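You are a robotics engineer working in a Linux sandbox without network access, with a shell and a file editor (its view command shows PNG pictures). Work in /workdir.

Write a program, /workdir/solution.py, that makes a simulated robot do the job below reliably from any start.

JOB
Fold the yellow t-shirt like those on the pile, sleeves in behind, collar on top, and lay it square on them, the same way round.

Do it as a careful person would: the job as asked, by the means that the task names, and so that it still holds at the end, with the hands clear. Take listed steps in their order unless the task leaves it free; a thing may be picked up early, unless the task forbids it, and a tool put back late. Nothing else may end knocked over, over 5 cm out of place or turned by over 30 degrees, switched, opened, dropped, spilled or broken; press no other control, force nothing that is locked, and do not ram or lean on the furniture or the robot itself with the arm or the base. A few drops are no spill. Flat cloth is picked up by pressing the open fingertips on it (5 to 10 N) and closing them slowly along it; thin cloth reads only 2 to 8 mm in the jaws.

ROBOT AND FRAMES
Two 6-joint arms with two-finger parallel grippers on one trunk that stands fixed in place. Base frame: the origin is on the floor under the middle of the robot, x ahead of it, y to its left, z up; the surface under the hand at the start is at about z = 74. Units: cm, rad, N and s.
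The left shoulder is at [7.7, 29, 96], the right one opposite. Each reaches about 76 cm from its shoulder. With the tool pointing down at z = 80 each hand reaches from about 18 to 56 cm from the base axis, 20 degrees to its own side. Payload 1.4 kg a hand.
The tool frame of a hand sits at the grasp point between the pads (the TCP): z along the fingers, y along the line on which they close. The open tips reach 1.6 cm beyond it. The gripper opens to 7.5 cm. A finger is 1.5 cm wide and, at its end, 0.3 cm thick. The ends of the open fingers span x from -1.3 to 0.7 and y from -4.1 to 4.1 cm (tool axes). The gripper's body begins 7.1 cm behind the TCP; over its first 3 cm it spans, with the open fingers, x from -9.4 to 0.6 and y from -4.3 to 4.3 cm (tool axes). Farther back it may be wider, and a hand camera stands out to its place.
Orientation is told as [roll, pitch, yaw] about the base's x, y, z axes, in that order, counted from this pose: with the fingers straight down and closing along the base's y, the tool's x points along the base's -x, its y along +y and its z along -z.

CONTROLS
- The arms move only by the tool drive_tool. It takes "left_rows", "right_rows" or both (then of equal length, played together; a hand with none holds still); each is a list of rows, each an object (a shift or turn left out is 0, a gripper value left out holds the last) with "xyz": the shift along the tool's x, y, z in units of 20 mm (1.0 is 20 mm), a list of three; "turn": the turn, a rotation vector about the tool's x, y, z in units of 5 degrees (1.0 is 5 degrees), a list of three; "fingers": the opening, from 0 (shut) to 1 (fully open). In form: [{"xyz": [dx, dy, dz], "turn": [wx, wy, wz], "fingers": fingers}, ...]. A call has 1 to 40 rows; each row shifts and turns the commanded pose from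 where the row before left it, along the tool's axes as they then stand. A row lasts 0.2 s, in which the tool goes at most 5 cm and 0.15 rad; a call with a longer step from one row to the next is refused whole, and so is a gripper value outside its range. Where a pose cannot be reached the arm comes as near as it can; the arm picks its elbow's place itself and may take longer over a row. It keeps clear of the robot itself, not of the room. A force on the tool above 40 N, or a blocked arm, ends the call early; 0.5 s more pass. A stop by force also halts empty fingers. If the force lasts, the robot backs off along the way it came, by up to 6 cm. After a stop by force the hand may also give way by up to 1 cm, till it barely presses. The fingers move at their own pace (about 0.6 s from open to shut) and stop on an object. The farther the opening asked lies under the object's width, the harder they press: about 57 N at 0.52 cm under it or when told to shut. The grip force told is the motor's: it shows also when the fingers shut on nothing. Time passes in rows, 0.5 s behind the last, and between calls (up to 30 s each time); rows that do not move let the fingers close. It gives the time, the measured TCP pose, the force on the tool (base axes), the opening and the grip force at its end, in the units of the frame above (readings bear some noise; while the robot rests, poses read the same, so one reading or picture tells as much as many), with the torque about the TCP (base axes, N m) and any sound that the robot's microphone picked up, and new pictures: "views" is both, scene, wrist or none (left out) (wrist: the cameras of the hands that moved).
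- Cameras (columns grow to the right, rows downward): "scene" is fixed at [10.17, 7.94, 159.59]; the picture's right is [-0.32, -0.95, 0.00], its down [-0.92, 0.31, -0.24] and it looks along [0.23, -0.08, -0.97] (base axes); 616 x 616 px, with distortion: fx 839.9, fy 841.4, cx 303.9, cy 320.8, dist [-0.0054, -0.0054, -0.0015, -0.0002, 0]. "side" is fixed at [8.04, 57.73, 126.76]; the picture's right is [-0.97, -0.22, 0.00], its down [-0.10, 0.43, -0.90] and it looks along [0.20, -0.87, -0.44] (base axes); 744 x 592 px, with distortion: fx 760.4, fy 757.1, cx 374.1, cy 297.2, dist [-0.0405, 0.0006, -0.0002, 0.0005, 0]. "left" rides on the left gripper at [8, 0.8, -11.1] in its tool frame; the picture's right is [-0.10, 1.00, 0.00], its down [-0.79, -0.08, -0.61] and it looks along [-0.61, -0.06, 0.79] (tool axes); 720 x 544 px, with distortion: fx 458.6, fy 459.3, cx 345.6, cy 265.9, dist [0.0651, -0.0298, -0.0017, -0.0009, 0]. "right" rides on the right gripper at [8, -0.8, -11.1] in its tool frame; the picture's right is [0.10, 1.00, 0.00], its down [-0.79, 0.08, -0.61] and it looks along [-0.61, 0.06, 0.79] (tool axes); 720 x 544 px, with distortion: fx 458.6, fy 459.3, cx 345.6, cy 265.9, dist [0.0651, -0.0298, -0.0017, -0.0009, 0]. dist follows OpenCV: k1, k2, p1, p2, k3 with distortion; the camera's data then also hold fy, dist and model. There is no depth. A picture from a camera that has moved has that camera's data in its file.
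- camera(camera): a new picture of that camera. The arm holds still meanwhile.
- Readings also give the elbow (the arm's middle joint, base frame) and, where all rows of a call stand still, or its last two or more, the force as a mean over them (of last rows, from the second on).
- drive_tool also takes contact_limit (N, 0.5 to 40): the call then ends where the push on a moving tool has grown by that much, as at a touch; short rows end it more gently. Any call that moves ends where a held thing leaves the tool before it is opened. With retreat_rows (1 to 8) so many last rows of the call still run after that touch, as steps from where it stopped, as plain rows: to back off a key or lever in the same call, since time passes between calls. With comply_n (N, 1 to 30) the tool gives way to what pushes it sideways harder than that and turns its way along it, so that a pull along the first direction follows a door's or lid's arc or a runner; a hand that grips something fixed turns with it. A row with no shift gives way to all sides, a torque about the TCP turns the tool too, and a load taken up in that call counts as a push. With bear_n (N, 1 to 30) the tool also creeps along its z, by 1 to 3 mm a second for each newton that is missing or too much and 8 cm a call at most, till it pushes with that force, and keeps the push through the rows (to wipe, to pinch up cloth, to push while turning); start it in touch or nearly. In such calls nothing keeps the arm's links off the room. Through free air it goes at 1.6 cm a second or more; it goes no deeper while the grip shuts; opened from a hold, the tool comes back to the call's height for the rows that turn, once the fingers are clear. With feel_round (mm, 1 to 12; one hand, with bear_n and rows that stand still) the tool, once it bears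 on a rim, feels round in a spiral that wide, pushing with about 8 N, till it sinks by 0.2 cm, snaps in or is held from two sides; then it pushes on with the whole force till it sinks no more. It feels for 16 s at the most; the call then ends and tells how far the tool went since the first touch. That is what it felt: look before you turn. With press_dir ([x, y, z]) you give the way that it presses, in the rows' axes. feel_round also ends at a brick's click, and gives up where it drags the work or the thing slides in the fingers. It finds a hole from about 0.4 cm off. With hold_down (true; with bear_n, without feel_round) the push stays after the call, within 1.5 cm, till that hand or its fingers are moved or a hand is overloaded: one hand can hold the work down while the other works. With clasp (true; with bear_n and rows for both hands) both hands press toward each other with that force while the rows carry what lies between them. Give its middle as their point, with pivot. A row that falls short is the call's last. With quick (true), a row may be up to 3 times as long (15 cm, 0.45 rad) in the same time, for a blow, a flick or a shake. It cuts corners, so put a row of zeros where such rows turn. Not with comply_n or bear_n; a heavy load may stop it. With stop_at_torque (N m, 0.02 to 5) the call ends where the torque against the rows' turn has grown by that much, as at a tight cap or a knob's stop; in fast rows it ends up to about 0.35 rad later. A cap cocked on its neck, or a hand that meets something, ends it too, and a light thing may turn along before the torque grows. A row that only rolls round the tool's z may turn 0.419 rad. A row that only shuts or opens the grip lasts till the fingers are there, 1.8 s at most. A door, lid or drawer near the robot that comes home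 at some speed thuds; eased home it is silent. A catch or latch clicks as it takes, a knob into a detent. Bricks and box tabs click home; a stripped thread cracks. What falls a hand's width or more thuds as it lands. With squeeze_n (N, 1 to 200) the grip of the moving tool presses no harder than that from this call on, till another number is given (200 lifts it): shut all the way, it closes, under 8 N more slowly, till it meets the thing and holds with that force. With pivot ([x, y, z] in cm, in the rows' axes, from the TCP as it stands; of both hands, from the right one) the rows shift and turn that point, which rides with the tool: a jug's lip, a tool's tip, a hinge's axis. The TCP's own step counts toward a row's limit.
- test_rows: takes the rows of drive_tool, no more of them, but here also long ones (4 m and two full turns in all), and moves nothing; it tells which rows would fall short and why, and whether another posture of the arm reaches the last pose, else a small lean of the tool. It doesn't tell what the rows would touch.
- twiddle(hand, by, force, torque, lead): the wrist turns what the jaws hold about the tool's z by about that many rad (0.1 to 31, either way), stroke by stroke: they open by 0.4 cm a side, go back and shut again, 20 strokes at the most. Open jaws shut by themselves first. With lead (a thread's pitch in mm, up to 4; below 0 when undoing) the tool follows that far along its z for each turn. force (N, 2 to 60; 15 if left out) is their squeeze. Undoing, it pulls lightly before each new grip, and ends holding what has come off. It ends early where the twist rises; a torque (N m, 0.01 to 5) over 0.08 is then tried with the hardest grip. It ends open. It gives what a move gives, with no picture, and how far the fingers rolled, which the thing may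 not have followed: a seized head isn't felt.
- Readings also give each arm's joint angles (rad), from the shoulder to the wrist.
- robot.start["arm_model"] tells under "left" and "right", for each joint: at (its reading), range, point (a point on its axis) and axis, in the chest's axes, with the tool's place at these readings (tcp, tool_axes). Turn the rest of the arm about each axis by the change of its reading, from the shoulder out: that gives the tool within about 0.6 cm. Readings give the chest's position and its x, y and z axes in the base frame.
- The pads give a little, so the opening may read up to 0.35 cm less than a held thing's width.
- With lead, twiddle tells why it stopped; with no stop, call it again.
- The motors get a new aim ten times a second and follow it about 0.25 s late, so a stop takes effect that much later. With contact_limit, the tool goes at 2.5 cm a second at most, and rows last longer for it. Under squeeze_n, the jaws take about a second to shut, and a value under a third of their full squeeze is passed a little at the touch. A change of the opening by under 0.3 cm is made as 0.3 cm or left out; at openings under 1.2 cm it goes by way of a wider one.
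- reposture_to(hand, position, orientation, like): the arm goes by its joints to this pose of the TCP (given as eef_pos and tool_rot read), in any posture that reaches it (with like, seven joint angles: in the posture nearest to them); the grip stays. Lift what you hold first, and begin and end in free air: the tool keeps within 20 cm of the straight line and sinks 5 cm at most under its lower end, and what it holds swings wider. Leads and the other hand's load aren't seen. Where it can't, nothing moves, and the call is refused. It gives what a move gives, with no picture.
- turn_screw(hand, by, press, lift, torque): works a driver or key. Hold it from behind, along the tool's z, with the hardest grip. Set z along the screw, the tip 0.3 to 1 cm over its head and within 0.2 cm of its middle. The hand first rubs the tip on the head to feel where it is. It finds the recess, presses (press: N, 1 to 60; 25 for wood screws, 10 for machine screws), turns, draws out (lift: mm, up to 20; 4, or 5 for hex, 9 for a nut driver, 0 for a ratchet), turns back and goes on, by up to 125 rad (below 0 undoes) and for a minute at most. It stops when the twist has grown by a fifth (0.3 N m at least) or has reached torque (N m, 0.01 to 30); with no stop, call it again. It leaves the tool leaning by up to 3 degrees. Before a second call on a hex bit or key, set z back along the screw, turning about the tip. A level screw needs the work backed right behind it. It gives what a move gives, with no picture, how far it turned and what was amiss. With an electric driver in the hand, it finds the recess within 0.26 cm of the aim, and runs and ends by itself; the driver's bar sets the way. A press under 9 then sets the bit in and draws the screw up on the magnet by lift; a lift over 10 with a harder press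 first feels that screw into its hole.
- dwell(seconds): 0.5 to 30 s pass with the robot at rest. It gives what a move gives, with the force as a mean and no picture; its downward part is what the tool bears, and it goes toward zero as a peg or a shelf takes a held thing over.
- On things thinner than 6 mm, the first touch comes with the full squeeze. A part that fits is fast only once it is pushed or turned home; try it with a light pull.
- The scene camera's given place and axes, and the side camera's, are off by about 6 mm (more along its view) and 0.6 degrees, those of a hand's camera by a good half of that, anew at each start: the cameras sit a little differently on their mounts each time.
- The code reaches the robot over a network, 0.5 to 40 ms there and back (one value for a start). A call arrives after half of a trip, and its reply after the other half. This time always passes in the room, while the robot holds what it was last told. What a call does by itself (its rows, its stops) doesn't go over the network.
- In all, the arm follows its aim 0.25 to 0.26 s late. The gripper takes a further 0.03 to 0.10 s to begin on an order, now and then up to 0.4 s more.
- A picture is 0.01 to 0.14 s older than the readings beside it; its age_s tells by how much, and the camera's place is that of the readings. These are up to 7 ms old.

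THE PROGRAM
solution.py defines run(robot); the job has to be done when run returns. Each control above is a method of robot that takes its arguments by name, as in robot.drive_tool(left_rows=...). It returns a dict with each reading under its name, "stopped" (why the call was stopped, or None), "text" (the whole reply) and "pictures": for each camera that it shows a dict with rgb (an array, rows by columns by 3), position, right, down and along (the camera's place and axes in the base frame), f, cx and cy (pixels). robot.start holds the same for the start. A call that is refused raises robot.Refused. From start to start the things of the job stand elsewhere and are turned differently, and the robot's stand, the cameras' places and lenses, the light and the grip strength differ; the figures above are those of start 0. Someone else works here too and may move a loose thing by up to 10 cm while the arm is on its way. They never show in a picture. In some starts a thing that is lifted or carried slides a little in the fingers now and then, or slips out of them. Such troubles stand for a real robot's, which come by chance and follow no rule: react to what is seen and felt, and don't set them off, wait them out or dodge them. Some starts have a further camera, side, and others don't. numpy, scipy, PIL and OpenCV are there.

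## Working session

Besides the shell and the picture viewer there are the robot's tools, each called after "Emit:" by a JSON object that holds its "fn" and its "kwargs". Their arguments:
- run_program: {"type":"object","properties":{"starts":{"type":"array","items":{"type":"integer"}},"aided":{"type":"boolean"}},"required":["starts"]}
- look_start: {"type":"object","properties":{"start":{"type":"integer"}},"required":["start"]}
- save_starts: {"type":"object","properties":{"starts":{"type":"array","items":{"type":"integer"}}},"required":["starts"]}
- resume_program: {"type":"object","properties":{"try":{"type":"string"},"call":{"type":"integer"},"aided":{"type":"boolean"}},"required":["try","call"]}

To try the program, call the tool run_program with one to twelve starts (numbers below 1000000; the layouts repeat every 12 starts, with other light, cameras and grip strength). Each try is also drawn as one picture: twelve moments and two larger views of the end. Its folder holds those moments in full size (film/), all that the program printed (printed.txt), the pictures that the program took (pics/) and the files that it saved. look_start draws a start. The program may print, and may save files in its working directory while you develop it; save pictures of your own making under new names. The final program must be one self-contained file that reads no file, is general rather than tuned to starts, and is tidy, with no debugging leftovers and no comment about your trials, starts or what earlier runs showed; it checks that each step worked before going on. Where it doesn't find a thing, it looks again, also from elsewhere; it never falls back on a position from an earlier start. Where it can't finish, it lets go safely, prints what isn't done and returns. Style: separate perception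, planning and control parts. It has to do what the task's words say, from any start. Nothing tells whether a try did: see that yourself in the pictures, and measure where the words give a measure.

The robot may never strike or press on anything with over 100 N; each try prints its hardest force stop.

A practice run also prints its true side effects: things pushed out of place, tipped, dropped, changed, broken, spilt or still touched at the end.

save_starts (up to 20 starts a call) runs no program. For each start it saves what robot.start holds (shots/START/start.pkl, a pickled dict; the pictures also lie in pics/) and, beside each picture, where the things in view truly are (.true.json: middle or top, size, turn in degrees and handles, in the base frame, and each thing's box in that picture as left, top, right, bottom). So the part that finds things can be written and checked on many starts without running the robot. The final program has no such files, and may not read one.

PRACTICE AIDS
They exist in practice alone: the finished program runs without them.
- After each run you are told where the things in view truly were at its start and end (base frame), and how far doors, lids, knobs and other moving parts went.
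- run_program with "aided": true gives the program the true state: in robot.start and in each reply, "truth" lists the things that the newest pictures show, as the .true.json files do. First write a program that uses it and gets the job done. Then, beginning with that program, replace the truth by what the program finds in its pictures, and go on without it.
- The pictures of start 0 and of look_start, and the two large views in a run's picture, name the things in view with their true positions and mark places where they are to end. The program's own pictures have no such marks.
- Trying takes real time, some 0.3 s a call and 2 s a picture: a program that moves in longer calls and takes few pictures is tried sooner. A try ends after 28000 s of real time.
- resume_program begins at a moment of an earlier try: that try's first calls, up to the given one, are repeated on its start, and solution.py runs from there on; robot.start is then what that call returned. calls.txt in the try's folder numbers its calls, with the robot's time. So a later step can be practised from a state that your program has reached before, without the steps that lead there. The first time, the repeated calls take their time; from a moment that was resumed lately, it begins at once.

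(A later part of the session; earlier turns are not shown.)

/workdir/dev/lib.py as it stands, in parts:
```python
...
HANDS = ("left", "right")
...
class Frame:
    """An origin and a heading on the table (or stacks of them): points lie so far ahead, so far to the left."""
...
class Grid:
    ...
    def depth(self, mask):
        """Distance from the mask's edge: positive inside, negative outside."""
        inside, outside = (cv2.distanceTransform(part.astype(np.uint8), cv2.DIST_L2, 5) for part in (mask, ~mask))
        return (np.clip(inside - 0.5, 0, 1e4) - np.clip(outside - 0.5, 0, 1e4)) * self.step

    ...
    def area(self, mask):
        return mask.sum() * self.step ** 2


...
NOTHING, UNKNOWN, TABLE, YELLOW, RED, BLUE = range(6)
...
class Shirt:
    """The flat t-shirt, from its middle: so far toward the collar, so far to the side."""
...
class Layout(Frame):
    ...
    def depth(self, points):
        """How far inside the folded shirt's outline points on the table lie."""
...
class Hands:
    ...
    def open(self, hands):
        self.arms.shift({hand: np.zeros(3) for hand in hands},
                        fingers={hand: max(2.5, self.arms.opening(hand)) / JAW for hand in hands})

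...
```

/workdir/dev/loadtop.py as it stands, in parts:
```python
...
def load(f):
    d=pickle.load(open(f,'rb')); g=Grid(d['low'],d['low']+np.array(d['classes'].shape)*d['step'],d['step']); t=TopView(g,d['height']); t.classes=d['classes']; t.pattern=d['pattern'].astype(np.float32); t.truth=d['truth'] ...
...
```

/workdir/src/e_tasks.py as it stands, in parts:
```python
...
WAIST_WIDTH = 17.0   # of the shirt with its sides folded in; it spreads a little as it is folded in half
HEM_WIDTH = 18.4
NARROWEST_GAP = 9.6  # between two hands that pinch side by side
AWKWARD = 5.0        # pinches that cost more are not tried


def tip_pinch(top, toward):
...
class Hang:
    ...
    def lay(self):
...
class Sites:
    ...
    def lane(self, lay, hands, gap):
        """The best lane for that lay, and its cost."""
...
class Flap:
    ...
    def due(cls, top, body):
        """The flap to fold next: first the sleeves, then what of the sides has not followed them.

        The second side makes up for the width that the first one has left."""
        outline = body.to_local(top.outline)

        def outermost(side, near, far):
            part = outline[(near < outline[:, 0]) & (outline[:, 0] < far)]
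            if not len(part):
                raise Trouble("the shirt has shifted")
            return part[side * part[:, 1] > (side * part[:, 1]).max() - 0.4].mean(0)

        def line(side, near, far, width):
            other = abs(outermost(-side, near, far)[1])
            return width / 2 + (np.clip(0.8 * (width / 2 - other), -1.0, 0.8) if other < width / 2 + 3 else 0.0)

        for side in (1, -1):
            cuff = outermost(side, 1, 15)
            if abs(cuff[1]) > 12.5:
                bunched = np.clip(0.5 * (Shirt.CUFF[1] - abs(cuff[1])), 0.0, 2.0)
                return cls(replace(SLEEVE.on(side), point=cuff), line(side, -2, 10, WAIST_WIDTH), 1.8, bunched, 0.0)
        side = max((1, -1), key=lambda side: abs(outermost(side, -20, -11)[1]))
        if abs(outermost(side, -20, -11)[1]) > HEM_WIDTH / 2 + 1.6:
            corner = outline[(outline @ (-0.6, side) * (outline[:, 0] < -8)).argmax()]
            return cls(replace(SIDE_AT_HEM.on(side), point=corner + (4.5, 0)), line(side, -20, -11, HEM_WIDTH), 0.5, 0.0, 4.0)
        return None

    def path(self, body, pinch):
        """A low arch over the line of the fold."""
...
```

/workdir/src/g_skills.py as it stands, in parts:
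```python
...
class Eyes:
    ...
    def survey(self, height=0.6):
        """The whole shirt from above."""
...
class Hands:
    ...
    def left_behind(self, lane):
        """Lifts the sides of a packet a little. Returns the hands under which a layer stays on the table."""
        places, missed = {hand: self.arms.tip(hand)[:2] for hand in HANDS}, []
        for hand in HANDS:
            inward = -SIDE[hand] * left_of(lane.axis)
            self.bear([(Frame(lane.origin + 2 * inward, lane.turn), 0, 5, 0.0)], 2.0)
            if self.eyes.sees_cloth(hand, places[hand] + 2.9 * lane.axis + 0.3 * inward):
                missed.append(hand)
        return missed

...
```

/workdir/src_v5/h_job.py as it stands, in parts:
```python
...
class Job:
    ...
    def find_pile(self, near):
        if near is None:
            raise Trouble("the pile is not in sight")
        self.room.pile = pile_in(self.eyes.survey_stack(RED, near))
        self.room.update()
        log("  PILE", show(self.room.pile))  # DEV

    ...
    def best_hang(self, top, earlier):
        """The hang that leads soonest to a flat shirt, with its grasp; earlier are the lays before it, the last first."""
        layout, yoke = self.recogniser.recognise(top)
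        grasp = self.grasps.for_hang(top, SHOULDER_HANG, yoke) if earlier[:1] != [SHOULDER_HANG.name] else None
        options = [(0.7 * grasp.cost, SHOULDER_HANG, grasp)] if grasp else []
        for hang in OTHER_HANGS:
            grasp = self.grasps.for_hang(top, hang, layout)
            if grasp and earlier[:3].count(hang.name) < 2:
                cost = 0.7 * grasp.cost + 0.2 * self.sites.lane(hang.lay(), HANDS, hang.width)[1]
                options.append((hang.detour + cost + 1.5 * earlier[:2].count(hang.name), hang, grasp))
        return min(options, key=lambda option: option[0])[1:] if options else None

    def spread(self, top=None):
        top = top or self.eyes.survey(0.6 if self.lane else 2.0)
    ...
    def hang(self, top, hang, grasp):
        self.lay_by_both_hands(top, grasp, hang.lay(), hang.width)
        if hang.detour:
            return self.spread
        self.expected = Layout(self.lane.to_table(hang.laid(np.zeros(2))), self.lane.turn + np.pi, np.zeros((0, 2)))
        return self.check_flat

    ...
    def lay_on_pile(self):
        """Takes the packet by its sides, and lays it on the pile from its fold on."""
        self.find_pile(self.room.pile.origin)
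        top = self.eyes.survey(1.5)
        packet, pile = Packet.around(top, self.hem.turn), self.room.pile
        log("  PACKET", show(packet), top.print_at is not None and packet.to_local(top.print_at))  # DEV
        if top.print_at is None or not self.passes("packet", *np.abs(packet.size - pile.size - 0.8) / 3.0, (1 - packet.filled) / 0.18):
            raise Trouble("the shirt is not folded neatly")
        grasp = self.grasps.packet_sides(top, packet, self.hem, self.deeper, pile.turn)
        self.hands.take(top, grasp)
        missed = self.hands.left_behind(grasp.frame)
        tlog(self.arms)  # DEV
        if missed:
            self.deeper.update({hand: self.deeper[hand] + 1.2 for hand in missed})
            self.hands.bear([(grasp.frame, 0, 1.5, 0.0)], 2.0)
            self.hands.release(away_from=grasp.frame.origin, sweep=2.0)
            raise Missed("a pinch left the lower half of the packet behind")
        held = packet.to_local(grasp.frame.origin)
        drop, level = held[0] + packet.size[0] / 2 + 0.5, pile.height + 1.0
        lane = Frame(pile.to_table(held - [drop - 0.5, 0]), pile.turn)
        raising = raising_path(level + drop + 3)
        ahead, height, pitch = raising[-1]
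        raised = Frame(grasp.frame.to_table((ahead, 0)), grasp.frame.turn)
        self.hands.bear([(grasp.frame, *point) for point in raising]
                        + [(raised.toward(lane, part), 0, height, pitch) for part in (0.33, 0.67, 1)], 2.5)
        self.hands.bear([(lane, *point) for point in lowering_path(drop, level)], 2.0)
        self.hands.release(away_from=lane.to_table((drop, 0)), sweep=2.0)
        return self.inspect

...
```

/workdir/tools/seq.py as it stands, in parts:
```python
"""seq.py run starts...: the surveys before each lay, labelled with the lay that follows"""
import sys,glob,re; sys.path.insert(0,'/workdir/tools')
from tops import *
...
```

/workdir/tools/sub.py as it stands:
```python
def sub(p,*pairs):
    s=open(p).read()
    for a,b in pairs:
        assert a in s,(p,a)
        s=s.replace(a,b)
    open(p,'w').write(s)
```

```bash
cd /workdir && cat src/d_motion.py src/f_control.py; cat dev/devtools.py; cat tools/build.py
```

```text
# ======================================================================================
# Planning: arm motions
# ======================================================================================

@dataclass
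class Goal:
    """Where the fingertips are to go. The tool's axes are given, or left to the planner."""
    tip: np.ndarray
    axes: np.ndarray = None
    yaw: float = None        # yaw and lean are wished for, where axes is not given
    lean: np.ndarray = None
    fingers: float = None


@dataclass
class Pinch:
    """A hold on the cloth's edge: one finger stands on the cloth at place, the other sweeps the edge toward it."""
    place: np.ndarray
    outward: np.ndarray
    opening: float = 3.8
    height: float = 0.3
    strictness: float = 10.0     # the cost of closing askew to outward
    twist: float = 0.0           # how far the wrist will have to turn while it holds
    floor: float = 0.0           # the height of what the cloth lies on
    scoop: float = 0.0           # the outer finger is lowered by this tilt, to reach the table beside a stack

    @property
    def middle(self):
        return self.place + self.outward * self.opening / 2


class MotionPlanner:
    """Chooses the tool's orientation along given fingertip paths, clear of joint stops, robot and room."""

    PLINTH = np.array([16.6, 44.0, 88.0])     # front, side and top of the beam that bears the arms
    NODE_SPACING = 6.0
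    ROW_TURN = 0.135
    POSTURES = np.radians(np.array([(yaw, out, across) for yaw in range(-105, 106, 15)
                                    for out in range(-36, 101, 8) for across in (-28, -14, 0, 14, 28)], float))

    PINCHES = np.radians(np.array([(side + skew, lean) for side in (-90, 90) for skew in range(-60, 61, 10)
                                   for lean in range(-60, 61, 6)], float))
    CAMERA = np.array([8.0, 0.0, -12.7])      # from the fingertips, in tool axes
    SIGHT = np.array([-0.37, 0.0, 0.93])      # through the middle of the picture's free half

    def __init__(self, arms, room):
        self.arms, self.room = arms, room
        steps = (self.POSTURES[:, None] - self.POSTURES[None]).astype(np.float32)
        self.change = (steps ** 2).sum(-1)
        self.caution = 0.0       # cm added to the margins, where the robot refuses a path

    def strain(self, hand, joints, spare, reserve):
        """How far (about cm) an arm comes too near its joints' stops and its full reach."""
        gaps = 20 * (self.arms[hand].joint_room(joints) - 0.07), spare - reserve
        return sum(np.maximum(self.caution - gap, 0) for gap in gaps)

    def violation(self, hand, tip, axes, reserve=1.6):
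        """How far (about cm) poses go beyond what is safe; 0 where they are fine.

        The robot judges its own limits by the joints as read; the room meets the arm where it truly is."""
        arm, radius = self.arms[hand], ArmModel.RADII[ArmModel.HAND]
        joints, spare = arm.solve(tip - arm.offset, axes)
        spare = np.minimum(spare, arm.spare_at(joints[..., 2] - arm.errors[2]))
        balls = arm.balls(joints - arm.errors)[..., ArmModel.HAND, :]
        body = arm.balls(joints)[..., ArmModel.BODY, :] + arm.offset
        beyond = np.abs(balls) - self.PLINTH
        beyond[..., 0] = balls[..., 0] - self.PLINTH[0]
        plinth = box_distance(beyond) - radius
        column, other_column = (np.hypot(self.arms[each].distance(balls), np.maximum(balls[..., 2] - 108, 0)) - radius
                                for each in (hand, OTHER[hand]))
        pole = length(balls[..., :2]) - radius
        ground = body[..., 2] - ArmModel.RADII[ArmModel.BODY] - self.room.height(body)
        gaps = plinth.min(-1) - 2.0, column.min(-1) - 10.0, other_column.min(-1) - 8.0, pole.min(-1) - 8.0
        return (self.strain(hand, joints - arm.errors, spare, reserve) + np.maximum(2.0 - ground.min(-1), 0)
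                + sum(np.maximum(self.caution - gap, 0) for gap in gaps) + 3 * np.maximum(1.0 - self.room.off_pile(tip), 0))

    def crowding(self, balls, other_balls):
        """Like violation, for the gap between the arms, for every pair of poses; a wide gap is liked best."""
        radii, gap = ArmModel.RADII + 1.3 * (ArmModel.BALLS[:, 0] < 6), np.inf
        for mine, others in zip(balls, other_balls):
            gaps = cdist(mine.reshape(-1, 3), others.reshape(-1, 3)).reshape(mine.shape[:-1] + (-1, len(radii)))
            gap = np.minimum(gap, (gaps - radii - radii[:, None, None]).min((-1, -3)) - self.caution)
        return np.maximum(3.5 - gap, 0) + 0.004 * np.clip(9.5 - gap, 0, 6) ** 2

    def balls(self, hand, tip, axes):
        """The arm's balls: first where they truly are, then where the robot takes them to be."""
        arm = self.arms[hand]
        joints = arm.solve(tip - arm.offset, axes)[0]
        return np.array([arm.balls(joints) + arm.offset, arm.balls(joints - arm.errors)])

    def posture_of(self, hand, tip, axes):
        bearing = self.arms[hand].bearing(tip)
        yaw, lean = yaw_and_lean(axes)
        return np.array([wrap(yaw - bearing), lean @ direction(bearing), lean @ left_of(direction(bearing))])

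    def axes_of(self, hand, tip, postures):
        bearing = self.arms[hand].bearing(tip)
        out = direction(bearing)
        return tool_axes(bearing + postures[..., 0], postures[..., 1:2] * out + postures[..., 2:3] * left_of(out))

    def viewpoint(self, hand, target, distance, posture, other_pose):
        """A safe pose, near that posture, from which the hand's camera sees target beside the fingers."""
        axes = self.axes_of(hand, target, self.POSTURES)
        stretch = np.array([0.8, 1.0, 1.25, 1.55])[:, None]
        tips = target - axes @ self.CAMERA - distance * stretch[..., None] * (axes @ self.SIGHT)
        axes = np.broadcast_to(axes, tips.shape + (3,))
        cost = ((self.POSTURES - posture) ** 2 @ [0.4, 1, 1] + 2 * (stretch - 1) ** 2
                + 5 * np.maximum(TABLE_Z + TRAVEL - tips[..., 2], 0)
                + 5 * self.violation(hand, tips, axes)
                + 5 * self.crowding(self.balls(hand, tips, axes), self.balls(OTHER[hand], *other_pose))[..., 0])
        best = np.unravel_index(cost.argmin(), cost.shape)
        return Goal(tips[best], axes[best], fingers=1.0)

    def pinch_postures(self, hand, pinch):
        """Axes with both fingertips level, and how awkward each is."""
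        turn, lean = self.PINCHES.T
        yaw = turn + heading(pinch.outward)
        roll = wrap(yaw - self.arms[hand].bearing(pinch.middle))
        cost = (0.04 * roll ** 2 + 0.04 * (roll + pinch.twist) ** 2 + 4 * np.maximum(np.abs(roll + pinch.twist) - 1.8, 0) ** 2
                + lean ** 2 + pinch.strictness * np.cos(turn) ** 2)
        tilt = rotation(np.c_[direction(yaw), 0 * yaw] * pinch.scoop * np.sign(turn)[:, None])
        return tilt @ tool_axes(yaw, lean[:, None] * direction(yaw)), cost

    def pinch_options(self, hand, pinch):
        """The best axes for a pinch, their cost and their balls."""
        tip = above(pinch.middle, pinch.height)
        axes, cost = self.pinch_postures(hand, pinch)
        balls = self.balls(hand, tip, axes)
        fingers = self.room.off_pile(balls[0, :, ArmModel.FINGERS]) - ArmModel.RADII[ArmModel.FINGERS]
        cost += 5 * (self.violation(hand, tip, axes, reserve=2.8) + np.maximum(1.0 - fingers.min(-1), 0))
        order = cost.argsort()[:80]
        return axes[order], cost[order], balls[:, order]

    def pinch_axes(self, pinches):
        """Tool axes for pinches (hand: Pinch) that are made together, and the cost of that choice."""
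        options = {hand: self.pinch_options(hand, pinch) for hand, pinch in pinches.items()}
        if len(options) == 1:
            (hand, (axes, cost, _)), = options.items()
            return {hand: axes[0]}, cost[0]
        (left, left_cost, left_balls), (right, right_cost, right_balls) = (options[hand] for hand in HANDS)
        cost = left_cost[:, None] + right_cost + 5 * self.crowding(left_balls, right_balls)
        i, j = np.unravel_index(cost.argmin(), cost.shape)
        return {"left": left[i], "right": right[j]}, cost[i, j]

    def orient(self, hand, nodes, other_balls):
        """Axes for each node, by dynamic programming over a grid of postures."""
        options, back, total = [], [], np.zeros(1)
        for i, node in enumerate(nodes):
            if node.axes is None:
                postures = self.POSTURES
                axes = self.axes_of(hand, node.tip, postures)
                cost = postures ** 2 @ [0.05, 0.25, 0.5]
                if node.yaw is not None:
                    cost += 0.8 * wrap(postures[:, 0] + self.arms[hand].bearing(node.tip) - node.yaw) ** 2
                if node.lean is not None:
                    cost += 2.0 * ((axes[:, :2, 2] - unit(node.lean) * math.sin(length(node.lean))) ** 2).sum(-1)
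                alone = self.violation(hand, node.tip, axes)
                cost += 5 * alone
                if other_balls is not None:
                    near = alone < alone.min() + 1.0
                    cost[near] += 5 * self.crowding(self.balls(hand, node.tip, axes[near]), other_balls[:, i])[:, 0]
                    cost[~near] += 50
            else:
                postures, axes, cost = self.posture_of(hand, node.tip, node.axes)[None], node.axes[None], 0.0
            if options:
                before = options[-1][0]
                change = self.change if len(before) == len(postures) > 1 else \
                    ((postures[:, None] - before[None]) ** 2).sum(-1)
                through = 4 * change + total.astype(np.float32)
                back.append(through.argmin(1))
                total = through.min(1) + cost
            options.append((postures, axes))
        picks = [int(total.argmin())]
        for step in reversed(back):
            picks.append(step[picks[-1]])
        return np.array([axes[pick] for (_, axes), pick in zip(options, reversed(picks))])

    def worst(self, paths):
        """The worst violation along both arms' paths (hand: tips, axes), which run in step."""
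        crowding = np.diagonal(self.crowding(*(self.balls(hand, *paths[hand]) for hand in HANDS)))
        violation = crowding + sum(self.violation(hand, *paths[hand]) for hand in HANDS)
        easing = violation <= np.minimum.accumulate(violation) + 0.05      # the way out of a tight spot
        return violation[~easing].max(initial=violation[-1])

    def plan(self, poses, goals, speed):
        """Tracks from poses (hand: tip, axes) through goals (hand: list of Goal), both hands in step.

        A track holds a tip, axes and fingers for each row. Returns the tracks and the worst violation."""
        nodes, ends = {hand: [Goal(*poses[hand])] for hand in goals}, []
        for leg in zip(*goals.values()):
            count = max(length(goal.tip - nodes[hand][-1].tip) for hand, goal in zip(goals, leg))
            count = max(1, math.ceil(count / (self.NODE_SPACING - self.caution)))
            for hand, goal in zip(goals, leg):
                last = nodes[hand][-1]
                steady = last.axes is not None and goal.axes is not None and np.abs(last.axes - goal.axes).max() < 0.1
                nodes[hand] += [Goal(last.tip + (goal.tip - last.tip) * i / count, goal.axes if steady else None,
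                                     goal.yaw, goal.lean) for i in range(1, count)] + [goal]
            ends.append(len(nodes[hand]) - 1)

        def still(count):
            return {hand: [np.repeat(part[None], count, 0) for part in poses[hand]] for hand in HANDS if hand not in goals}

        paths = still(ends[-1] + 1)
        for hand in list(goals) * len(goals):
            if hand not in paths or self.worst(paths) > 0.05:
                other = self.balls(OTHER[hand], *paths[OTHER[hand]]) if OTHER[hand] in paths else None
                paths[hand] = np.array([node.tip for node in nodes[hand]], float), self.orient(hand, nodes[hand], other)
        tracks = self.timed({hand: paths[hand] for hand in goals}, goals, ends, speed)
        rows = {hand: [np.array(part) for part in zip(poses[hand], *(row[:2] for row in track))]
                for hand, track in tracks.items()}
        return tracks, self.worst({**still(len(tracks[hand]) + 1), **rows})

    def timed(self, paths, goals, ends, speed):
        """Cuts paths into rows of at most speed cm, with a row's end at each goal."""
        turns = {hand: rotation_vector(np.swapaxes(axes[:-1], 1, 2) @ axes[1:]) for hand, (_, axes) in paths.items()}
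        spans = np.max([np.maximum(length(np.diff(tips, axis=0)) / speed, length(turns[hand]) / self.ROW_TURN)
                        for hand, (tips, _) in paths.items()], 0)
        clock = np.r_[0, np.cumsum(spans + 1e-6)]
        tracks = {hand: [] for hand in paths}
        for leg, (first, last) in enumerate(zip([0] + ends, ends)):
            moments = np.linspace(clock[first], clock[last], math.ceil(clock[last] - clock[first]) + 1)[1:]
            for place in np.interp(moments, clock, np.arange(len(clock))):
                node = min(int(place), last - 1)
                part = place - node
                for hand, (tips, axes) in paths.items():
                    tracks[hand].append((tips[node] * (1 - part) + tips[node + 1] * part,
                                         axes[node] @ rotation(turns[hand][node] * part), goals[hand][leg].fingers))
        return tracks


# ======================================================================================
# Control: the arms
# ======================================================================================

class Arms:
    """Drives the two arms by fingertip poses and keeps track of what they were last told."""

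    MAX_ROWS = 40

    def __init__(self, robot, planner, calibration):
        self.robot, self.planner, self.calibration = robot, planner, calibration
        self.reading = dict(robot.start)
        self.home = {hand: robot.start[hand + "_joint angles"] for hand in HANDS}
        self.sent = {hand: self.read_pose(hand) for hand in HANDS}      # in the robot's own figures
        self.told = {}                                                  # the same, corrected
        self.recalibrate()

    def recalibrate(self, hands=HANDS):
        self.told.update({hand: self.calibration.true_pose(hand, *self.sent[hand]) for hand in hands})

    def read_pose(self, hand):
        """Fingertip position and tool axes as read."""
        axes = Rotation.from_euler("xyz", self.reading[hand + "_tool_rot"]).as_matrix() @ FINGERS_DOWN
        return np.array(self.reading[hand + "_eef_pos"]) + fingertip(axes), axes

    def pose(self, hand):
        return self.calibration.true_pose(hand, *self.read_pose(hand))

    def tip(self, hand):
        return self.pose(hand)[0]

    def opening(self, hand):
        return self.reading[hand + "_gripper_width"]

    def force(self, hand):
        return np.array(self.reading[hand + "_wrist_force"])

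    def rows(self, hand, track):
        """Rows that follow a track, and the pose that they end in as the robot counts."""
        tip, axes = self.sent[hand]
        rows = []
        for *pose, fingers in track:
            next_tip, next_axes = self.calibration.read_pose(hand, *pose)
            next_tip = self.planner.arms[hand].drawn_in(next_tip, next_axes)
            shift = axes.T @ ((next_tip - fingertip(next_axes)) - (tip - fingertip(axes)))
            rows.append({"xyz": (shift / 2).round(4).tolist(),
                         "turn": (rotation_vector(axes.T @ next_axes) / math.radians(5)).round(4).tolist()})
            if fingers is not None:
                rows[-1]["fingers"] = float(fingers)
            tip, axes = next_tip, next_axes
        return rows, (tip, axes)

    def play(self, tracks, **options):
        """Plays tracks (hand: a tip, axes and fingers for each row)."""
        count = len(next(iter(tracks.values())))
        for first in range(0, count, self.MAX_ROWS):
            rows = {hand: self.rows(hand, track[first:first + self.MAX_ROWS]) for hand, track in tracks.items()}
            reply = self.robot.drive_tool(**{hand + "_rows": rows[hand][0] for hand in rows}, **options)
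            self.reading.update(reply)
            stopped = reply["stopped"] or self.shortfall(reply)
            for hand, (_, end) in rows.items():
                self.sent[hand] = self.read_pose(hand) if stopped else self.without_drift(hand, *end)
                if "bear_n" in options:
                    self.sent[hand][0][2] = self.read_pose(hand)[0][2]
            self.recalibrate(rows)
            trace(self, reply, rows)  # DEV
            if stopped:
                raise Trouble("a move ended early: " + stopped)

    @staticmethod
    def shortfall(reply):
        """What the robot says of poses that it missed by more than a little."""
        for text in (text for key, text in reply.items() if "out of reach" in key):
            misses = re.findall(r"short by ([\d.]+) cm and ([\d.]+) rad", text)
            if not misses or any(float(shift) > 0.6 or float(turn) > 0.08 for shift, turn in misses):
                return text
        return None

    def without_drift(self, hand, sent_tip, sent_axes):
        """In free air the tool rests near its command; what lies beyond that is an error in our books."""
        if length(self.force(hand)) > 6.0:
            return sent_tip, sent_axes
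        tip, axes = self.read_pose(hand)
        shift, turn = tip - sent_tip, rotation_vector(axes @ sent_axes.T)
        return (sent_tip + unit(shift) * max(0.0, length(shift) - 0.7),
                rotation(unit(turn) * max(0.0, length(turn) - 0.035)) @ sent_axes)

    def in_reach(self, tracks):
        count = len(next(iter(tracks.values())))
        picks = np.unique(np.linspace(count - 1, 0, self.MAX_ROWS).round().astype(int))
        rows = {hand + "_rows": self.rows(hand, [track[i] for i in picks])[0] for hand, track in tracks.items()}
        verdict = self.robot.test_rows(**rows)["text"]
        if "fall short" in verdict: log("  TEST", verdict[:200])  # DEV
        return "fall short" not in verdict

    def move(self, goals, speed=4.0):
        """Moves through goals (hand: Goal or list of them) at so many cm a row; widens the margins where need be."""
        goals = {hand: list(way) if isinstance(way, (list, tuple)) else [way] for hand, way in goals.items()}
        for caution in (0.0, 1.2, 2.5):
            self.planner.caution = caution
            tracks, violation = self.planner.plan(self.told, goals, speed)
            self.planner.caution = 0.0
            if violation > 0.15: log("  violation", round(violation, 2))  # DEV
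            if violation < 1.6 + caution and self.in_reach(tracks):
                return self.play(tracks)
        raise NoWay("no safe way for the arms")

    def move_freely(self, goals):
        """Moves empty hands: together, or where they would cross, one after the other."""
        with suppress(NoWay):
            return self.move(goals)
        for first in goals if len(goals) > 1 else ():
            tracks, violation = self.planner.plan(self.told, {first: goals[first]}, 4.0)
            then = {**self.told, first: tracks[first][-1][:2]}
            log("  IN TURN", first, round(violation, 2), round(self.planner.plan(then, {OTHER[first]: goals[OTHER[first]]}, 4.0)[1], 2))  # DEV
            if max(violation, self.planner.plan(then, {OTHER[first]: goals[OTHER[first]]}, 4.0)[1]) < 1.6:
                self.move({first: goals[first]})
                return self.move({OTHER[first]: goals[OTHER[first]]})
        raise NoWay("no safe way for the arms")

    def shift(self, shifts, speed=2.0, fingers=None):
        """Moves hands straight by shifts (hand: vector) without turning them."""
        count = max(1, math.ceil(max(length(np.asarray(shift, float)) for shift in shifts.values()) / speed))
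        self.play({hand: [(self.told[hand][0] + np.asarray(shift) * i / count, self.told[hand][1], fingers and fingers[hand])
                          for i in range(1, count + 1)] for hand, shift in shifts.items()})

    def settle(self, hands):
        self.shift({hand: np.zeros(3) for hand in hands})

    def go_home(self, hand):
        """Lets the robot find its own way back to the start's posture, from one that the planner cannot leave."""
        with suppress(Trouble):
            self.shift({hand: UP * max(0.0, TABLE_Z + TRAVEL + 5 - self.tip(hand)[2])})
        log("  GO HOME", hand)  # DEV
        self.reading.update(self.robot.reposture_to(hand=hand, position=[31.0, 30.0 * SIDE[hand], TABLE_Z + 24],
                                                    orientation=[0.0, 0.0, 0.0], like=list(self.home[hand])))
        self.sent[hand] = self.read_pose(hand)
        self.recalibrate([hand])

    def view(self, camera):
        reply = self.robot.camera(camera=camera)
        self.reading["truth"] = reply.get("truth", [])  # DEV
        return self.calibration.apply(View(camera, reply["pictures"][camera],
                                           self.read_pose(camera) if camera in HANDS else None))
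import json,glob,time,os,pickle,numpy as np,cv2
from scipy.spatial.transform import Rotation as _R
np.set_printoptions(precision=1,suppress=True,linewidth=250,legacy='1.25')
_log=None; _t=[time.time()]; T0=time.time(); N=[0]
def log(*a):
    global _log
    if not os.getcwd().startswith('/workdir/runs'): return print(*a)
    if _log is None: _log=open('log.txt','a')
    print(*a,file=_log,flush=True)
def truth(arms,name='yellow'):
    for t in arms.reading.get('truth',[]):
        if name in t['name']: return t
def tlog(arms):
    y=truth(arms)
    if y: log('  T',y['own_corners'],y['neck'],y['lies_open'],y['top_z']); return np.array(y['own_corners']),np.array(y['neck'])
def trace(arms,reply,hands):
    H=('left','right')
    with open('cmd.jsonl','a') as f: f.write(json.dumps({'t':arms.reading['time_s'],'p':{h:arms.read_pose(h)[0].tolist() for h in H},'sent':{h:[arms.sent[h][0].tolist(),arms.sent[h][1].tolist()] for h in H}})+'\n')
    o=f"t={reply['time_s']} ({time.time()-_t[0]:.0f}s)"; _t[0]=time.time()
    for h in hands:
        p,R=arms.pose(h); c,C=arms.told[h]
        o+=f" {h[0]}:{p} e{p-c} {np.degrees(np.linalg.norm(_R.from_matrix(R@C.T).as_rotvec())):.1f}d F{arms.force(h).round(0)} w{arms.opening(h)}"
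    ex={k[:150]:str(v)[:100] for k,v in reply.items() if k not in arms.robot.start and k not in('pictures','truth','text') and not any(w in k for w in('allow','mean','stop'))}
    log(o.replace('  ',' '),(reply['stopped'] or '')[:80].replace('the force on the tool changed by as much as was asked','touch'),ex or '')
def dump(arms,top):
    N[0]+=1; tlog(arms)
    cl=top.cloth
    if not cl.any(): return
    c=np.argwhere(cl); lo=np.maximum(c.min(0)-60,0); hi=c.max(0)+60; sl=(slice(lo[0],hi[0]),slice(lo[1],hi[1]))
    pickle.dump(dict(low=top.grid.place(lo),step=top.grid.step,height=top.height,classes=top.classes[sl],pattern=top.pattern[sl].astype(np.float16),colours=top.colours[sl],truth=arms.reading.get('truth'),t=arms.reading['time_s']),open(f'top{N[0]:02d}.pkl','wb'))
    log('  SURVEY',N[0],'area',round(top.grid.area(cl)),'t',arms.reading['time_s'],'cpu',round(time.process_time()),'real',round(time.time()-T0))
def mark(points):
    f=f'top{N[0]:02d}.pkl'
    if os.path.exists(f): d=pickle.load(open(f,'rb')); d['marks']=points; pickle.dump(d,open(f,'wb'))
def save_state(**k): pickle.dump(k,open('state.pkl','wb'))
def resume(arms):
    H=('left','right'); found=None
    if arms.reading['time_s']>0:
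        best=9
        for f in sorted(glob.glob(f'/workdir/runs/*_start{start_no()}/cmd.jsonl')):
            for l in open(f):
                e=json.loads(l)
                if 'sent' in e and abs(e['t']-arms.reading['time_s'])<20:
                    d=max(np.abs(np.array(e['p'][h])-arms.read_pose(h)[0]).max() for h in H)+0.01*abs(e['t']-arms.reading['time_s'])
                    if d<=best: best=d; arms.sent={h:(np.array(e['sent'][h][0]),np.array(e['sent'][h][1])) for h in H}; found=f
        log('match',round(best,2))
        log('resumed',found)
        st=pickle.load(open(os.path.dirname(found)+'/state.pkl','rb')); pickle.dump(st,open('state.pkl','wb'))
        if len(st['errors']['left'])==12: st['errors']=pickle.load(open(f'/workdir/dev/err{start_no()}.pkl','rb'))
        arms.calibration.adopt(st['errors']); arms.recalibrate()
        return st
def start_of(robot):
    return robot.start if 'arm_model' in robot.start else pickle.load(open(f'/workdir/shots/{start_no() if start_no()<60 else 0}/start.pkl','rb'))
def start_no(): return int(os.getcwd().split('start')[-1].split('_')[0])
def overlay(view,pts,name,marks=()):
    im=view.rgb[...,::-1].copy()
    for p in view.project(pts):
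        if abs(p).max()<2000: cv2.circle(im,tuple(int(x) for x in p),1,(255,0,255),-1)
    for m in marks: cv2.drawMarker(im,tuple(int(x) for x in view.project(np.asarray(m))),(255,255,0),cv2.MARKER_CROSS,14,1)
    cv2.imwrite(name,im)
def show(f):
    o=f'({f.origin[0]:.1f},{f.origin[1]:.1f},{np.degrees(f.turn)%360:.0f})'
    if hasattr(f,'folds'): o+=' folds'+str([(round(np.degrees(a)%360),round(float(d),1)) for a,d in f.folds])+f' misfit {f.misfit:.2f}'
    if hasattr(f,'size'): o+=f' size {f.size} h{f.height} fill {f.filled:.2f} stray {f.stray:.1f}'
    return o
def _pack(x): return (type(x).__name__,dict(x.__dict__)) if hasattr(x,'origin') else x
def _unpack(x,G): return G[x[0]](**x[1]) if isinstance(x,tuple) else x
KEYS=('lane','lays','flaps','expected','hem','deeper','refusals'); CFG={'stop':(),'max_t':1e9,'steps':99}
def calls():
    return CFG.get('calls',0)
def checkpoint(job,step):
    t=job.arms.reading['time_s']; log('STEP',step.__name__,'t',t,'call',calls())
    st=dict(step=step.__name__,errors=job.arms.calibration.errors,seen=job.room.seen,pile=_pack(job.room.pile),sent=job.arms.sent,t=t,call=calls(),
            p={h:job.arms.read_pose(h)[0] for h in('left','right')},**{k:_pack(getattr(job,k)) for k in KEYS})
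    pickle.dump(st,open(f'state{calls():04d}.pkl','wb')); CFG['steps']-=1
    return step.__name__ in CFG['stop'] or t>CFG['max_t'] or CFG['steps']<0
def restore(job):
    A=job.arms; t=A.reading['time_s']
    class Counting:
        def __init__(s,r): s.r=r
        def __getattr__(s,k):
            f=getattr(s.r,k)
            if not callable(f) or k=='Refused': return f
            def g(**kw): CFG['calls']=calls()+1; return f(**kw)
            return g
    A.robot=Counting(A.robot)
    if t==0: return None
    best=(9,)
    for f in sorted(glob.glob(f'/workdir/runs/*_start{start_no()}/state0*.pkl')):
        s=pickle.load(open(f,'rb')); d=max(np.abs(s['p'][h]-A.read_pose(h)[0]).max() for h in s['p'])+0.1*abs(s['t']-t)
        if d<best[0]-1e-6: best=(d,f,s)
    d,f,s=best; log('resumed',f,round(d,2)); G=type(job).__init__.__globals__; CFG['calls']=s['call']
    A.sent={h:(v[0]+A.read_pose(h)[0]-s['p'][h],v[1]) for h,v in s['sent'].items()}; A.calibration.adopt(s['errors']); A.recalibrate(); job.room.seen=s['seen']; job.room.pile=_unpack(s['pile'],G); job.room.update()
    for k in KEYS:
        if k in s: setattr(job,k,_unpack(s[k],G))
    return getattr(job,{'fold_side':'fold_sides'}.get(s['step'],s['step']))
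def variant(first): return int(os.path.basename(os.getcwd())[:3])-first
def start_of(robot):
    if 'arm_model' in robot.start:
        if os.getcwd().startswith('/workdir/runs'): pickle.dump({k:v for k,v in robot.start.items() if k in('arm_model','chest position')},open(f'/workdir/dev/models/{start_no()}.pkl','wb'))
        return robot.start
    return pickle.load(open(f'/workdir/dev/models/{start_no()}.pkl','rb'))

def snap(arms):
    if not CFG.get('snap'): return
    for c in CFG['snap']:
        try: arms.robot.camera(camera=c)
        except Exception as e: pass

def widths(o):
    return ' '.join('/'.join(f"{(s*o[np.abs(o[:,0]-x)<1.5,1]).max():.1f}" if (np.abs(o[:,0]-x)<1.5).any() else '-' for s in(1,-1)) for x in(13,7,1,-5,-11,-17))
"""build.py dev [exp.py | python text] | lib | final"""
import sys,glob,re,os
src=''.join(open(f).read() for f in sorted(glob.glob('/workdir/src/*.py')))
if sys.argv[1]=='final':
    src=''.join(l for l in src.splitlines(True) if not l.rstrip().endswith('# DEV'))
    open('/workdir/solution.py','w').write(src)
else:
    src="import sys; sys.path.insert(0,'/workdir/dev')\nfrom devtools import *\n"+src
    open('/workdir/dev/lib.py','w').write(src)
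    src+='''
_run=run
def run(robot):
    import traceback
    try: _run(robot)
    except Exception: log(traceback.format_exc()[-900:]); print('EXC')
    log('END cpu',round(time.process_time()),'real',round(time.time()-T0))
'''
    for a in sys.argv[2:]: src+='\n'+(open(a).read() if os.path.exists(a) else a)+'\n'
    if sys.argv[1]=='dev': open('/workdir/solution.py','w').write(src)
```

```bash
cd /workdir && grep -v "^t=" runs/086_start29/log.txt | cut -c1-220; cat tools/brief.py; ls runs | tail -30
```

```text
resumed /workdir/runs/082_start29/state0162.pkl 0.0
STEP check_flat t 225.3 call 162
  fill [ 61.4 -11.9] [-0.1 -0.4] 0.81
  T [[62.4, 15.4, 74.9], [61.1, -12.0, 74.2], [35.2, -17.9, 76.3], [36.1, 18.1, 74.1]] [25.3, 1.8, 74.2] 0.92 76.3
  SURVEY 1 area 1131 t 233.6 cpu 2 real 11
  FLAT (43.3,1.2,178) folds[] misfit 0.42 [49. 39.] None
  WIDTHS 18.2/16.9 21.4/19.3 17.5/17.9 13.5/13.8 14.0/13.7 14.1/15.8
  FLAP [ 6.7 21.3] 8.5 0.6
  pinch {'right': (array([ 36. , -17.9]), 0.0, array([0., 0.]))} 0.01
  close right [-0.1  0. ] 0.64
  HELD [0.19] 0.0
STEP fold_sides t 250.4 call 180
  fill [62.3 15.5] [0.1 0.3] 0.64
  T [[62.4, 15.4, 74.9], [61.2, -10.7, 75.1], [34.5, 3.3, 75.0], [36.1, 18.1, 74.1]] [25.3, 1.7, 74.2] 0.78 76.9
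  SURVEY 2 area 959 t 258.7 cpu 4 real 58
  WIDTHS 9.7/16.9 10.0/19.3 10.3/17.9 11.1/13.8 11.9/13.7 12.0/15.2
  FLAP [  5.3 -19.3] 7.5 1.5
  pinch {'left': (array([38.5, 18.7]), 0.0, array([0., 0.]))} 0.01
  close left [-0.1  0.3] 0.54
  HELD [0.19] 0.0
STEP fold_sides t 275.0 call 198
  fill [ 62.  -10.9] [-0.1 -0.3] 0.67
  T [[61.3, 9.8, 75.3], [61.2, -10.7, 75.1], [34.4, 3.4, 74.6], [35.2, -0.4, 77.3]] [25.3, 1.8, 74.2] 0.56 77.5
  SURVEY 3 area 696 t 283.2 cpu 6 real 109
  WIDTHS 9.7/7.9 10.0/7.4 10.4/7.5 11.2/7.6 11.9/7.9 12.0/9.7
  FLAP [-14.1  11.8] 8.9 0.0
  pinch {'right': (array([57.1, -9. ]), 0.0, array([24., -1.]))} 0.19
  close right [-0.3 -0.4] 0.71
  HELD [0.19] 0.0
STEP fold_sides t 297.8 call 216
  T [[62.4, 8.8, 75.3], [61.1, -4.8, 76.3], [35.1, 2.8, 74.6], [36.0, -1.0, 77.3]] [26.0, 1.3, 74.2] 0.55 77.5
  SURVEY 4 area 662 t 302.2 cpu 7 real 147
  WIDTHS 10.1/7.5 10.6/6.9 10.6/6.9 10.6/6.9 10.3/7.0 9.8/8.7
  STRIP (44.7,-0.2,179) size [38.6 18.3] h0.6 fill 0.94 stray 0.9
  pinch {'left': (array([29.4,  6.5]), -1.0, array([-10., -29.])), 'right': (array([29.7, -6.3]), 1.0, array([-4., 18.]))} 1.01
  close left [0. 0.] 0.64
  close right [ 0.4 -0.1] 0.34
  HELD [0.27, 0.44] 12.8
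  HALVE (29.6,0.1,359) held [15.1 -0.1] hem [ 0.5 -0.5] 17.3
STEP lay_on_pile t 334.2 call 236
  T [[57.2, 7.1, 75.3], [54.5, -5.8, 75.4], [49.8, -0.7, 76.4], [50.7, -0.7, 74.5]] [56.7, 1.3, 74.7] 0.27 79.2
  SURVEY 5 area 299 t 358.6 cpu 13 real 265
  PILE (29.6,-40.0,2) size [18.8 16.9] h5.0 fill 0.94 stray 0.2
  T [[57.2, 7.1, 75.3], [54.5, -5.8, 75.4], [49.8, -0.7, 76.4], [50.7, -0.7, 74.5]] [56.7, 1.3, 74.7] 0.27 79.2
  SURVEY 6 area 336 t 360.9 cpu 13 real 267
  PACKET (48.8,-0.5,358) size [18.6 18.9] h1.5 fill 0.96 stray 0.4 [-0.7  1.6]
  overhang [0.8 0.4] extra [1.  0.5]
  pinch {'left': (array([52.7,  4.5]), 1.0, array([  6., -14.])), 'right': (array([52.4, -6.3]), -2.0, array([13., 14.]))} 0.13
  close left [-0.3  0.9] 0.38
  close right [ 0.4 -0.4] 0.35
  HELD [0.44, 0.5] 10.8
  peek left 53 11
  peek right 0 64
  T [[56.9, 8.1, 77.3], [55.6, -3.4, 77.8], [50.9, 0.6, 76.0], [51.5, 0.6, 74.5]] [57.4, 3.0, 75.5] 0.24 81.9
  TROUBLE a pinch left the lower half of the packet behind
STEP lay_on_pile t 391.3 call 277
  T [[57.3, 6.0, 75.5], [54.6, -5.9, 75.1], [50.1, -0.7, 76.2], [50.8, -0.8, 74.5]] [57.2, 1.1, 74.7] 0.28 77.8
  SURVEY 7 area 299 t 413.2 cpu 19 real 396
  PILE (29.6,-39.9,3) size [18.9 16.9] h5.0 fill 0.94 stray 0.2
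  T [[57.3, 6.0, 75.5], [54.6, -5.9, 75.1], [50.1, -0.7, 76.2], [50.8, -0.8, 74.5]] [57.2, 1.1, 74.7] 0.28 77.8
  SURVEY 8 area 327 t 415.5 cpu 19 real 399
  PACKET (49.0,-0.2,356) size [18.8 18.6] h1.5 fill 0.94 stray 0.7 [-0.4  1.1]
  overhang [ 0.3 -0.1] extra [1.5 0. ]
  pinch {'left': (array([53.2,  3.5]), 2.0, array([ 11., -15.])), 'right': (array([52.6, -6.3]), -2.0, array([13., 13.]))} 0.24
  close left [-0.3  1.1] 0.3
  close right [-0.6 -0.4] 0.45
  HELD [0.8, 0.88] 9.8
  peek left 39 25
  peek right 0 64
  T [[56.9, 6.2, 78.7], [55.7, -3.3, 78.9], [51.1, 1.4, 77.1], [52.2, 1.0, 74.7]] [56.9, 2.9, 76.4] 0.23 81.8
  TROUBLE a pinch left the lower half of the packet behind
STEP lay_on_pile t 446.1 call 318
  T [[57.5, 6.4, 75.7], [55.3, -5.2, 75.3], [50.9, 0.2, 76.3], [51.4, 0.0, 74.5]] [57.2, 1.5, 74.8] 0.27 78.9
  SURVEY 9 area 299 t 468.1 cpu 24 real 517
  PILE (29.6,-39.9,3) size [18.8 16.8] h5.0 fill 0.94 stray 0.1
  T [[57.5, 6.4, 75.7], [55.3, -5.2, 75.3], [50.9, 0.2, 76.3], [51.4, 0.0, 74.5]] [57.2, 1.5, 74.8] 0.27 78.9
  SURVEY 10 area 321 t 470.4 cpu 24 real 520
  PACKET (49.3,0.6,356) size [18.7 18.6] h1.5 fill 0.93 stray 0.5 [-0.5  1.3]
  overhang [ 1.  -1.1] extra [1.4 0. ]
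  pinch {'left': (array([53.4,  4.3]), 2.0, array([ 11., -15.])), 'right': (array([52.8, -5.3]), -2.0, array([13., 13.]))} 0.26
  close left [-0.3  1.3] 0.29
  close right [ 0.3 -0.6] 0.41
  HELD [0.8, 0.42] 9.6
  peek left 18 46
  peek right 0 64
  T [[57.8, 6.7, 79.2], [57.0, -2.2, 78.5], [52.1, 2.2, 77.2], [53.2, 2.1, 74.5]] [58.0, 4.0, 76.2] 0.23 81.5
  violation 0.54
STEP inspect t 507.0 call 361
  violation 2.63
  violation 4.49
  violation 7.25
  skipped a view
  violation 1.42
  T [[38.4, -34.6, 82.1], [37.2, -44.9, 81.2], [32.6, -39.7, 82.1], [31.6, -39.4, 80.6]] [37.3, -38.2, 80.7] 0.26 84.9
  SURVEY 11 area 295 t 525.2 cpu 29 real 676
  FINAL (30.6,-39.8,358) size [18.4 18.3] h9.0 fill 0.88 stray 0.3 [ 1. -0.] -5.0 edges 2.0 [-0.6  1.3]
END cpu 30 real 677
"""brief.py run [starts]: one line per start"""
import sys,glob,re
dirs=sorted(glob.glob(f'/workdir/runs/{sys.argv[1]}_start*'),key=lambda d:int(d.split('start')[-1]))
if len(sys.argv)>2: dirs=[d for d in dirs if d.split('start')[-1] in sys.argv[2:]]
for d in dirs:
    o=d.split('/')[-1][4:].replace('start','')+': '; t=0
    for l in open(d+'/log.txt'):
        l=l.strip()
        if l.startswith('STEP'): t=l.split()[3]; c=l.split()[5]
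        if l.startswith('LAY '):
            k={'one':'A','tip':'A','apex':'D','ends':'B','side':'C','hem':'H','shoulders':'S'}[l.split()[1]]
            o+=k
            if k=='S': o+=f'@{c}'
        if l.startswith('weak'): o+='~'
        if l.startswith('FLAT'): o+=f"[{re.search(r'misfit (.{4})',l)[1]}@{c}]"
        if l.startswith('FLAP'): o+='f'
        if l.startswith('HALVE'): o+=f' half@{c}'
        if l.startswith('PACKET'): o+=f' P@{c}'
        if l.startswith('FINAL'): o+=' '+re.sub(r'FINAL \S+','FIN',l)
        if l.startswith('TROUBLE'): o+=' !'+l[8:48]+'! '
        if l.startswith('GO HOME'): o+=' HOME '
        if l.startswith('SHORTER'): o+='<'
        if 'leant' in l: o+=' LEANT '
        if l.startswith('Traceback') or 'Error' in l: o+=' EXC '+l[:80]
        if l.startswith('END '): o+=f' |t{t} '+l[4:]
    print(re.sub(r'( ![^!]*! )(\1)+',r'\1...',o)[:int(__import__('os').environ.get('L',420))])
079_start5
080_start12
080_start13
080_start14
080_start15
080_start16
080_start17
080_start18
080_start19
080_start20
080_start21
080_start22
080_start23
081_start24
081_start25
081_start26
081_start27
081_start28
081_start29
081_start30
081_start31
081_start32
081_start33
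081_start34
081_start35
082_start29
083_start29
084_start29
085_start29
086_start29
```

```bash
cd /workdir && cp -r src src_v6 && cat > /tmp/e1.py <<'EOF'
import sys; sys.path.insert(0,'/workdir/tools')
from sub import sub
sub('src/e_tasks.py',
 ("HEM_WIDTH = 18.4","HEM_WIDTH = 19.0"),
 ("bunched = np.clip(0.5 * (Shirt.CUFF[1] - abs(cuff[1])), 0.0, 2.0)","bunched = np.clip(0.8 + 0.4 * (Shirt.CUFF[1] - abs(cuff[1])), 0.8, 2.4)"),
 ("> HEM_WIDTH / 2 + 1.6:","> HEM_WIDTH / 2 + 1.3:"),
)
sub('src/g_skills.py',
 ("Frame(lane.origin + 2 * inward, lane.turn)","Frame(lane.origin + 4 * inward, lane.turn)"),
)
sub('src/h_job.py',
 ("""            if grasp and earlier[:3].count(hang.name) < 2:
                cost = 0.7 * grasp.cost + 0.2 * self.sites.lane(hang.lay(), HANDS, hang.width)[1]
                options.append((hang.detour + cost + 1.5 * earlier[:2].count(hang.name), hang, grasp))
""","""            if grasp and earlier[:3].count(hang.name) < 2:
                lane_cost = self.sites.lane(hang.lay(), HANDS, hang.width)[1]
                cost = hang.detour + 0.7 * grasp.cost + 0.2 * lane_cost + 1.5 * earlier[:2].count(hang.name)
                if lane_cost < CRAMPED:
                    options.append((cost, hang, grasp))
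"""),
 ("""        self.find_pile(self.room.pile.origin)
        top = self.eyes.survey(1.5)
""","""        first_try = not any(self.deeper.values())
        if first_try:
            self.find_pile(self.room.pile.origin)
        top = self.eyes.survey(1.5)
"""),
 ("missed = self.hands.left_behind(grasp.frame)","missed = self.hands.left_behind(grasp.frame) if first_try else []"),
)
sub('src/e_tasks.py',
 ("AWKWARD = 5.0        # pinches that cost more are not tried\n","AWKWARD = 5.0        # pinches that cost more are not tried\nCRAMPED = 22.0       # nor are lanes that cost more\n"))
EOF
python3 /tmp/e1.py && python3 tools/build.py lib && cat dev/loadtop.py && ls runs/086_start29 runs/079_start5 runs/072_start5 | head -120
```

```text
import sys,glob,pickle,re,numpy as np; sys.path[:0]=['/workdir/dev']
from lib import *
def load(f):
    d=pickle.load(open(f,'rb')); g=Grid(d['low'],d['low']+np.array(d['classes'].shape)*d['step'],d['step']); t=TopView(g,d['height']); t.classes=d['classes']; t.pattern=d['pattern'].astype(np.float32); t.truth=d['truth']; return t.finish()
if __name__=='__main__':
  for d in sorted(glob.glob('/workdir/runs/080_start*')):
    n=0
    for l in open(d+'/log.txt'):
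        if 'SURVEY' in l: n=int(l.split()[1])
        if l.strip().startswith('LAY shoulders'): x,y,a=map(float,re.search(r'\((.*?)\)',l)[1].split(',')); lane=Frame(np.array([x,y]),np.radians(a))
        if l.strip().startswith('FLAT'):
            top=load(d+f'/top{n:02d}.pkl'); e=Layout(lane.to_table(SHOULDER_HANG.laid(np.zeros(2))),lane.turn+np.pi,np.zeros((0,2)))
            yk=Yoke.near(top,e.to_table(Shirt.NECK),e.turn); neck=np.array([t for t in top.truth if 'yellow' in t['name']][0]['neck'])
            print(d[-2:],n,re.search('misfit (.{4})',l)[1],'yoke',round(yk.misfit,2),'len',np.ptp(e.to_local(top.outline)[:,0]).round(1),'neck err',(yk.to_local(neck)-Shirt.NECK).round(1),'moved',e.to_local(yk.to_table(Shirt.NECK)).round(1),np.degrees(wrap(yk.turn-e.turn)).round())
runs/072_start5:
calls.txt
cmd.jsonl
film
film.png
log.txt
pics
printed.txt
solution.py
state0298.pkl
state0327.pkl
state0351.pkl
top01.pkl
top02.pkl
top03.pkl

runs/079_start5:
calls.txt
cmd.jsonl
film
film.png
log.txt
pics
printed.txt
solution.py
state0298.pkl
state0322.pkl
state0361.pkl
state0390.pkl
top01.pkl
top02.pkl
top03.pkl
top04.pkl

runs/086_start29:
calls.txt
cmd.jsonl
film
film.png
log.txt
pics
printed.txt
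solution.py
state0162.pkl
state0180.pkl
state0198.pkl
state0216.pkl
state0236.pkl
state0277.pkl
state0318.pkl
state0361.pkl
top01.pkl
top02.pkl
top03.pkl
top04.pkl
top05.pkl
top06.pkl
top07.pkl
top08.pkl
top09.pkl
top10.pkl
top11.pkl
```

```bash
cd /workdir && cat > /tmp/r.py <<'EOF'
import sys; sys.path[:0]=['/workdir/dev']
from loadtop import *
import cv2
ims=[]
for f in ['072_start5/top03','079_start5/top04','086_start29/top11']:
    top=load('/workdir/runs/'+f+'.pkl'); d=pickle.load(open('/workdir/runs/'+f+'.pkl','rb'))
    red=ndimage.binary_opening(top.classes==RED,iterations=2)
    dep=-top.depth[red]
    print(f,top.height,top.grid.area(red),np.percentile(dep,[50,90,98,100]) if len(dep) else None,[t for t in top.truth if 'yellow' in t['name']])
    im=d['colours'][::-1,::-1]; ims.append(cv2.resize(im,(500,500)))
cv2.imwrite('/workdir/v/a.jpg',np.hstack(ims)[...,::-1])
EOF
python3 /tmp/r.py
```

```text
072_start5/top03 8.0 9.54 [0.7 1.1 1.1 1.3] [{'name': 'yellow t-shirt', 'centre': [29.4, -39.1, 81.6], 'corners': [[21.3, -30.7, 81.6], [21.7, -48.6, 81.7], [37.3, -47.7, 80.6], [39.1, -30.7, 80.7]], 'top_z': 84.6, 'own_corners': [[38.7, -33.3, 80.9], [34.3, -43.4, 80.9], [31.6, -39.9, 80.9], [27.5, -32.4, 81.1]], 'lies_open': 0.28, 'neck': [38.9, -38.0, 80.9]}]
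079_start5/top04 9.5 8.1 [0.5 1.  1.1 1.2] [{'name': 'yellow t-shirt', 'centre': [29.4, -38.9, 81.8], 'corners': [[21.7, -30.8, 83.0], [21.8, -48.2, 81.7], [38.4, -47.3, 83.1], [38.7, -30.7, 81.3]], 'top_z': 85.1, 'own_corners': [[38.6, -33.1, 80.9], [35.0, -43.5, 80.9], [30.8, -40.4, 81.2], [29.3, -34.6, 82.0]], 'lies_open': 0.27, 'neck': [38.9, -37.9, 80.8]}]
086_start29/top11 9.0 25.2225 [0.7 1.3 1.6 1.9] [{'name': 'yellow t-shirt', 'centre': [30.1, -39.3, 81.8], 'corners': [[22.8, -29.7, 81.2], [22.6, -48.7, 81.4], [39.0, -48.0, 83.4], [38.8, -33.2, 82.7]], 'top_z': 84.9, 'own_corners': [[38.4, -34.6, 82.1], [37.2, -44.9, 81.2], [32.6, -39.7, 82.1], [31.6, -39.4, 80.6]], 'lies_open': 0.26, 'neck': [37.3, -38.2, 80.7]}]
```

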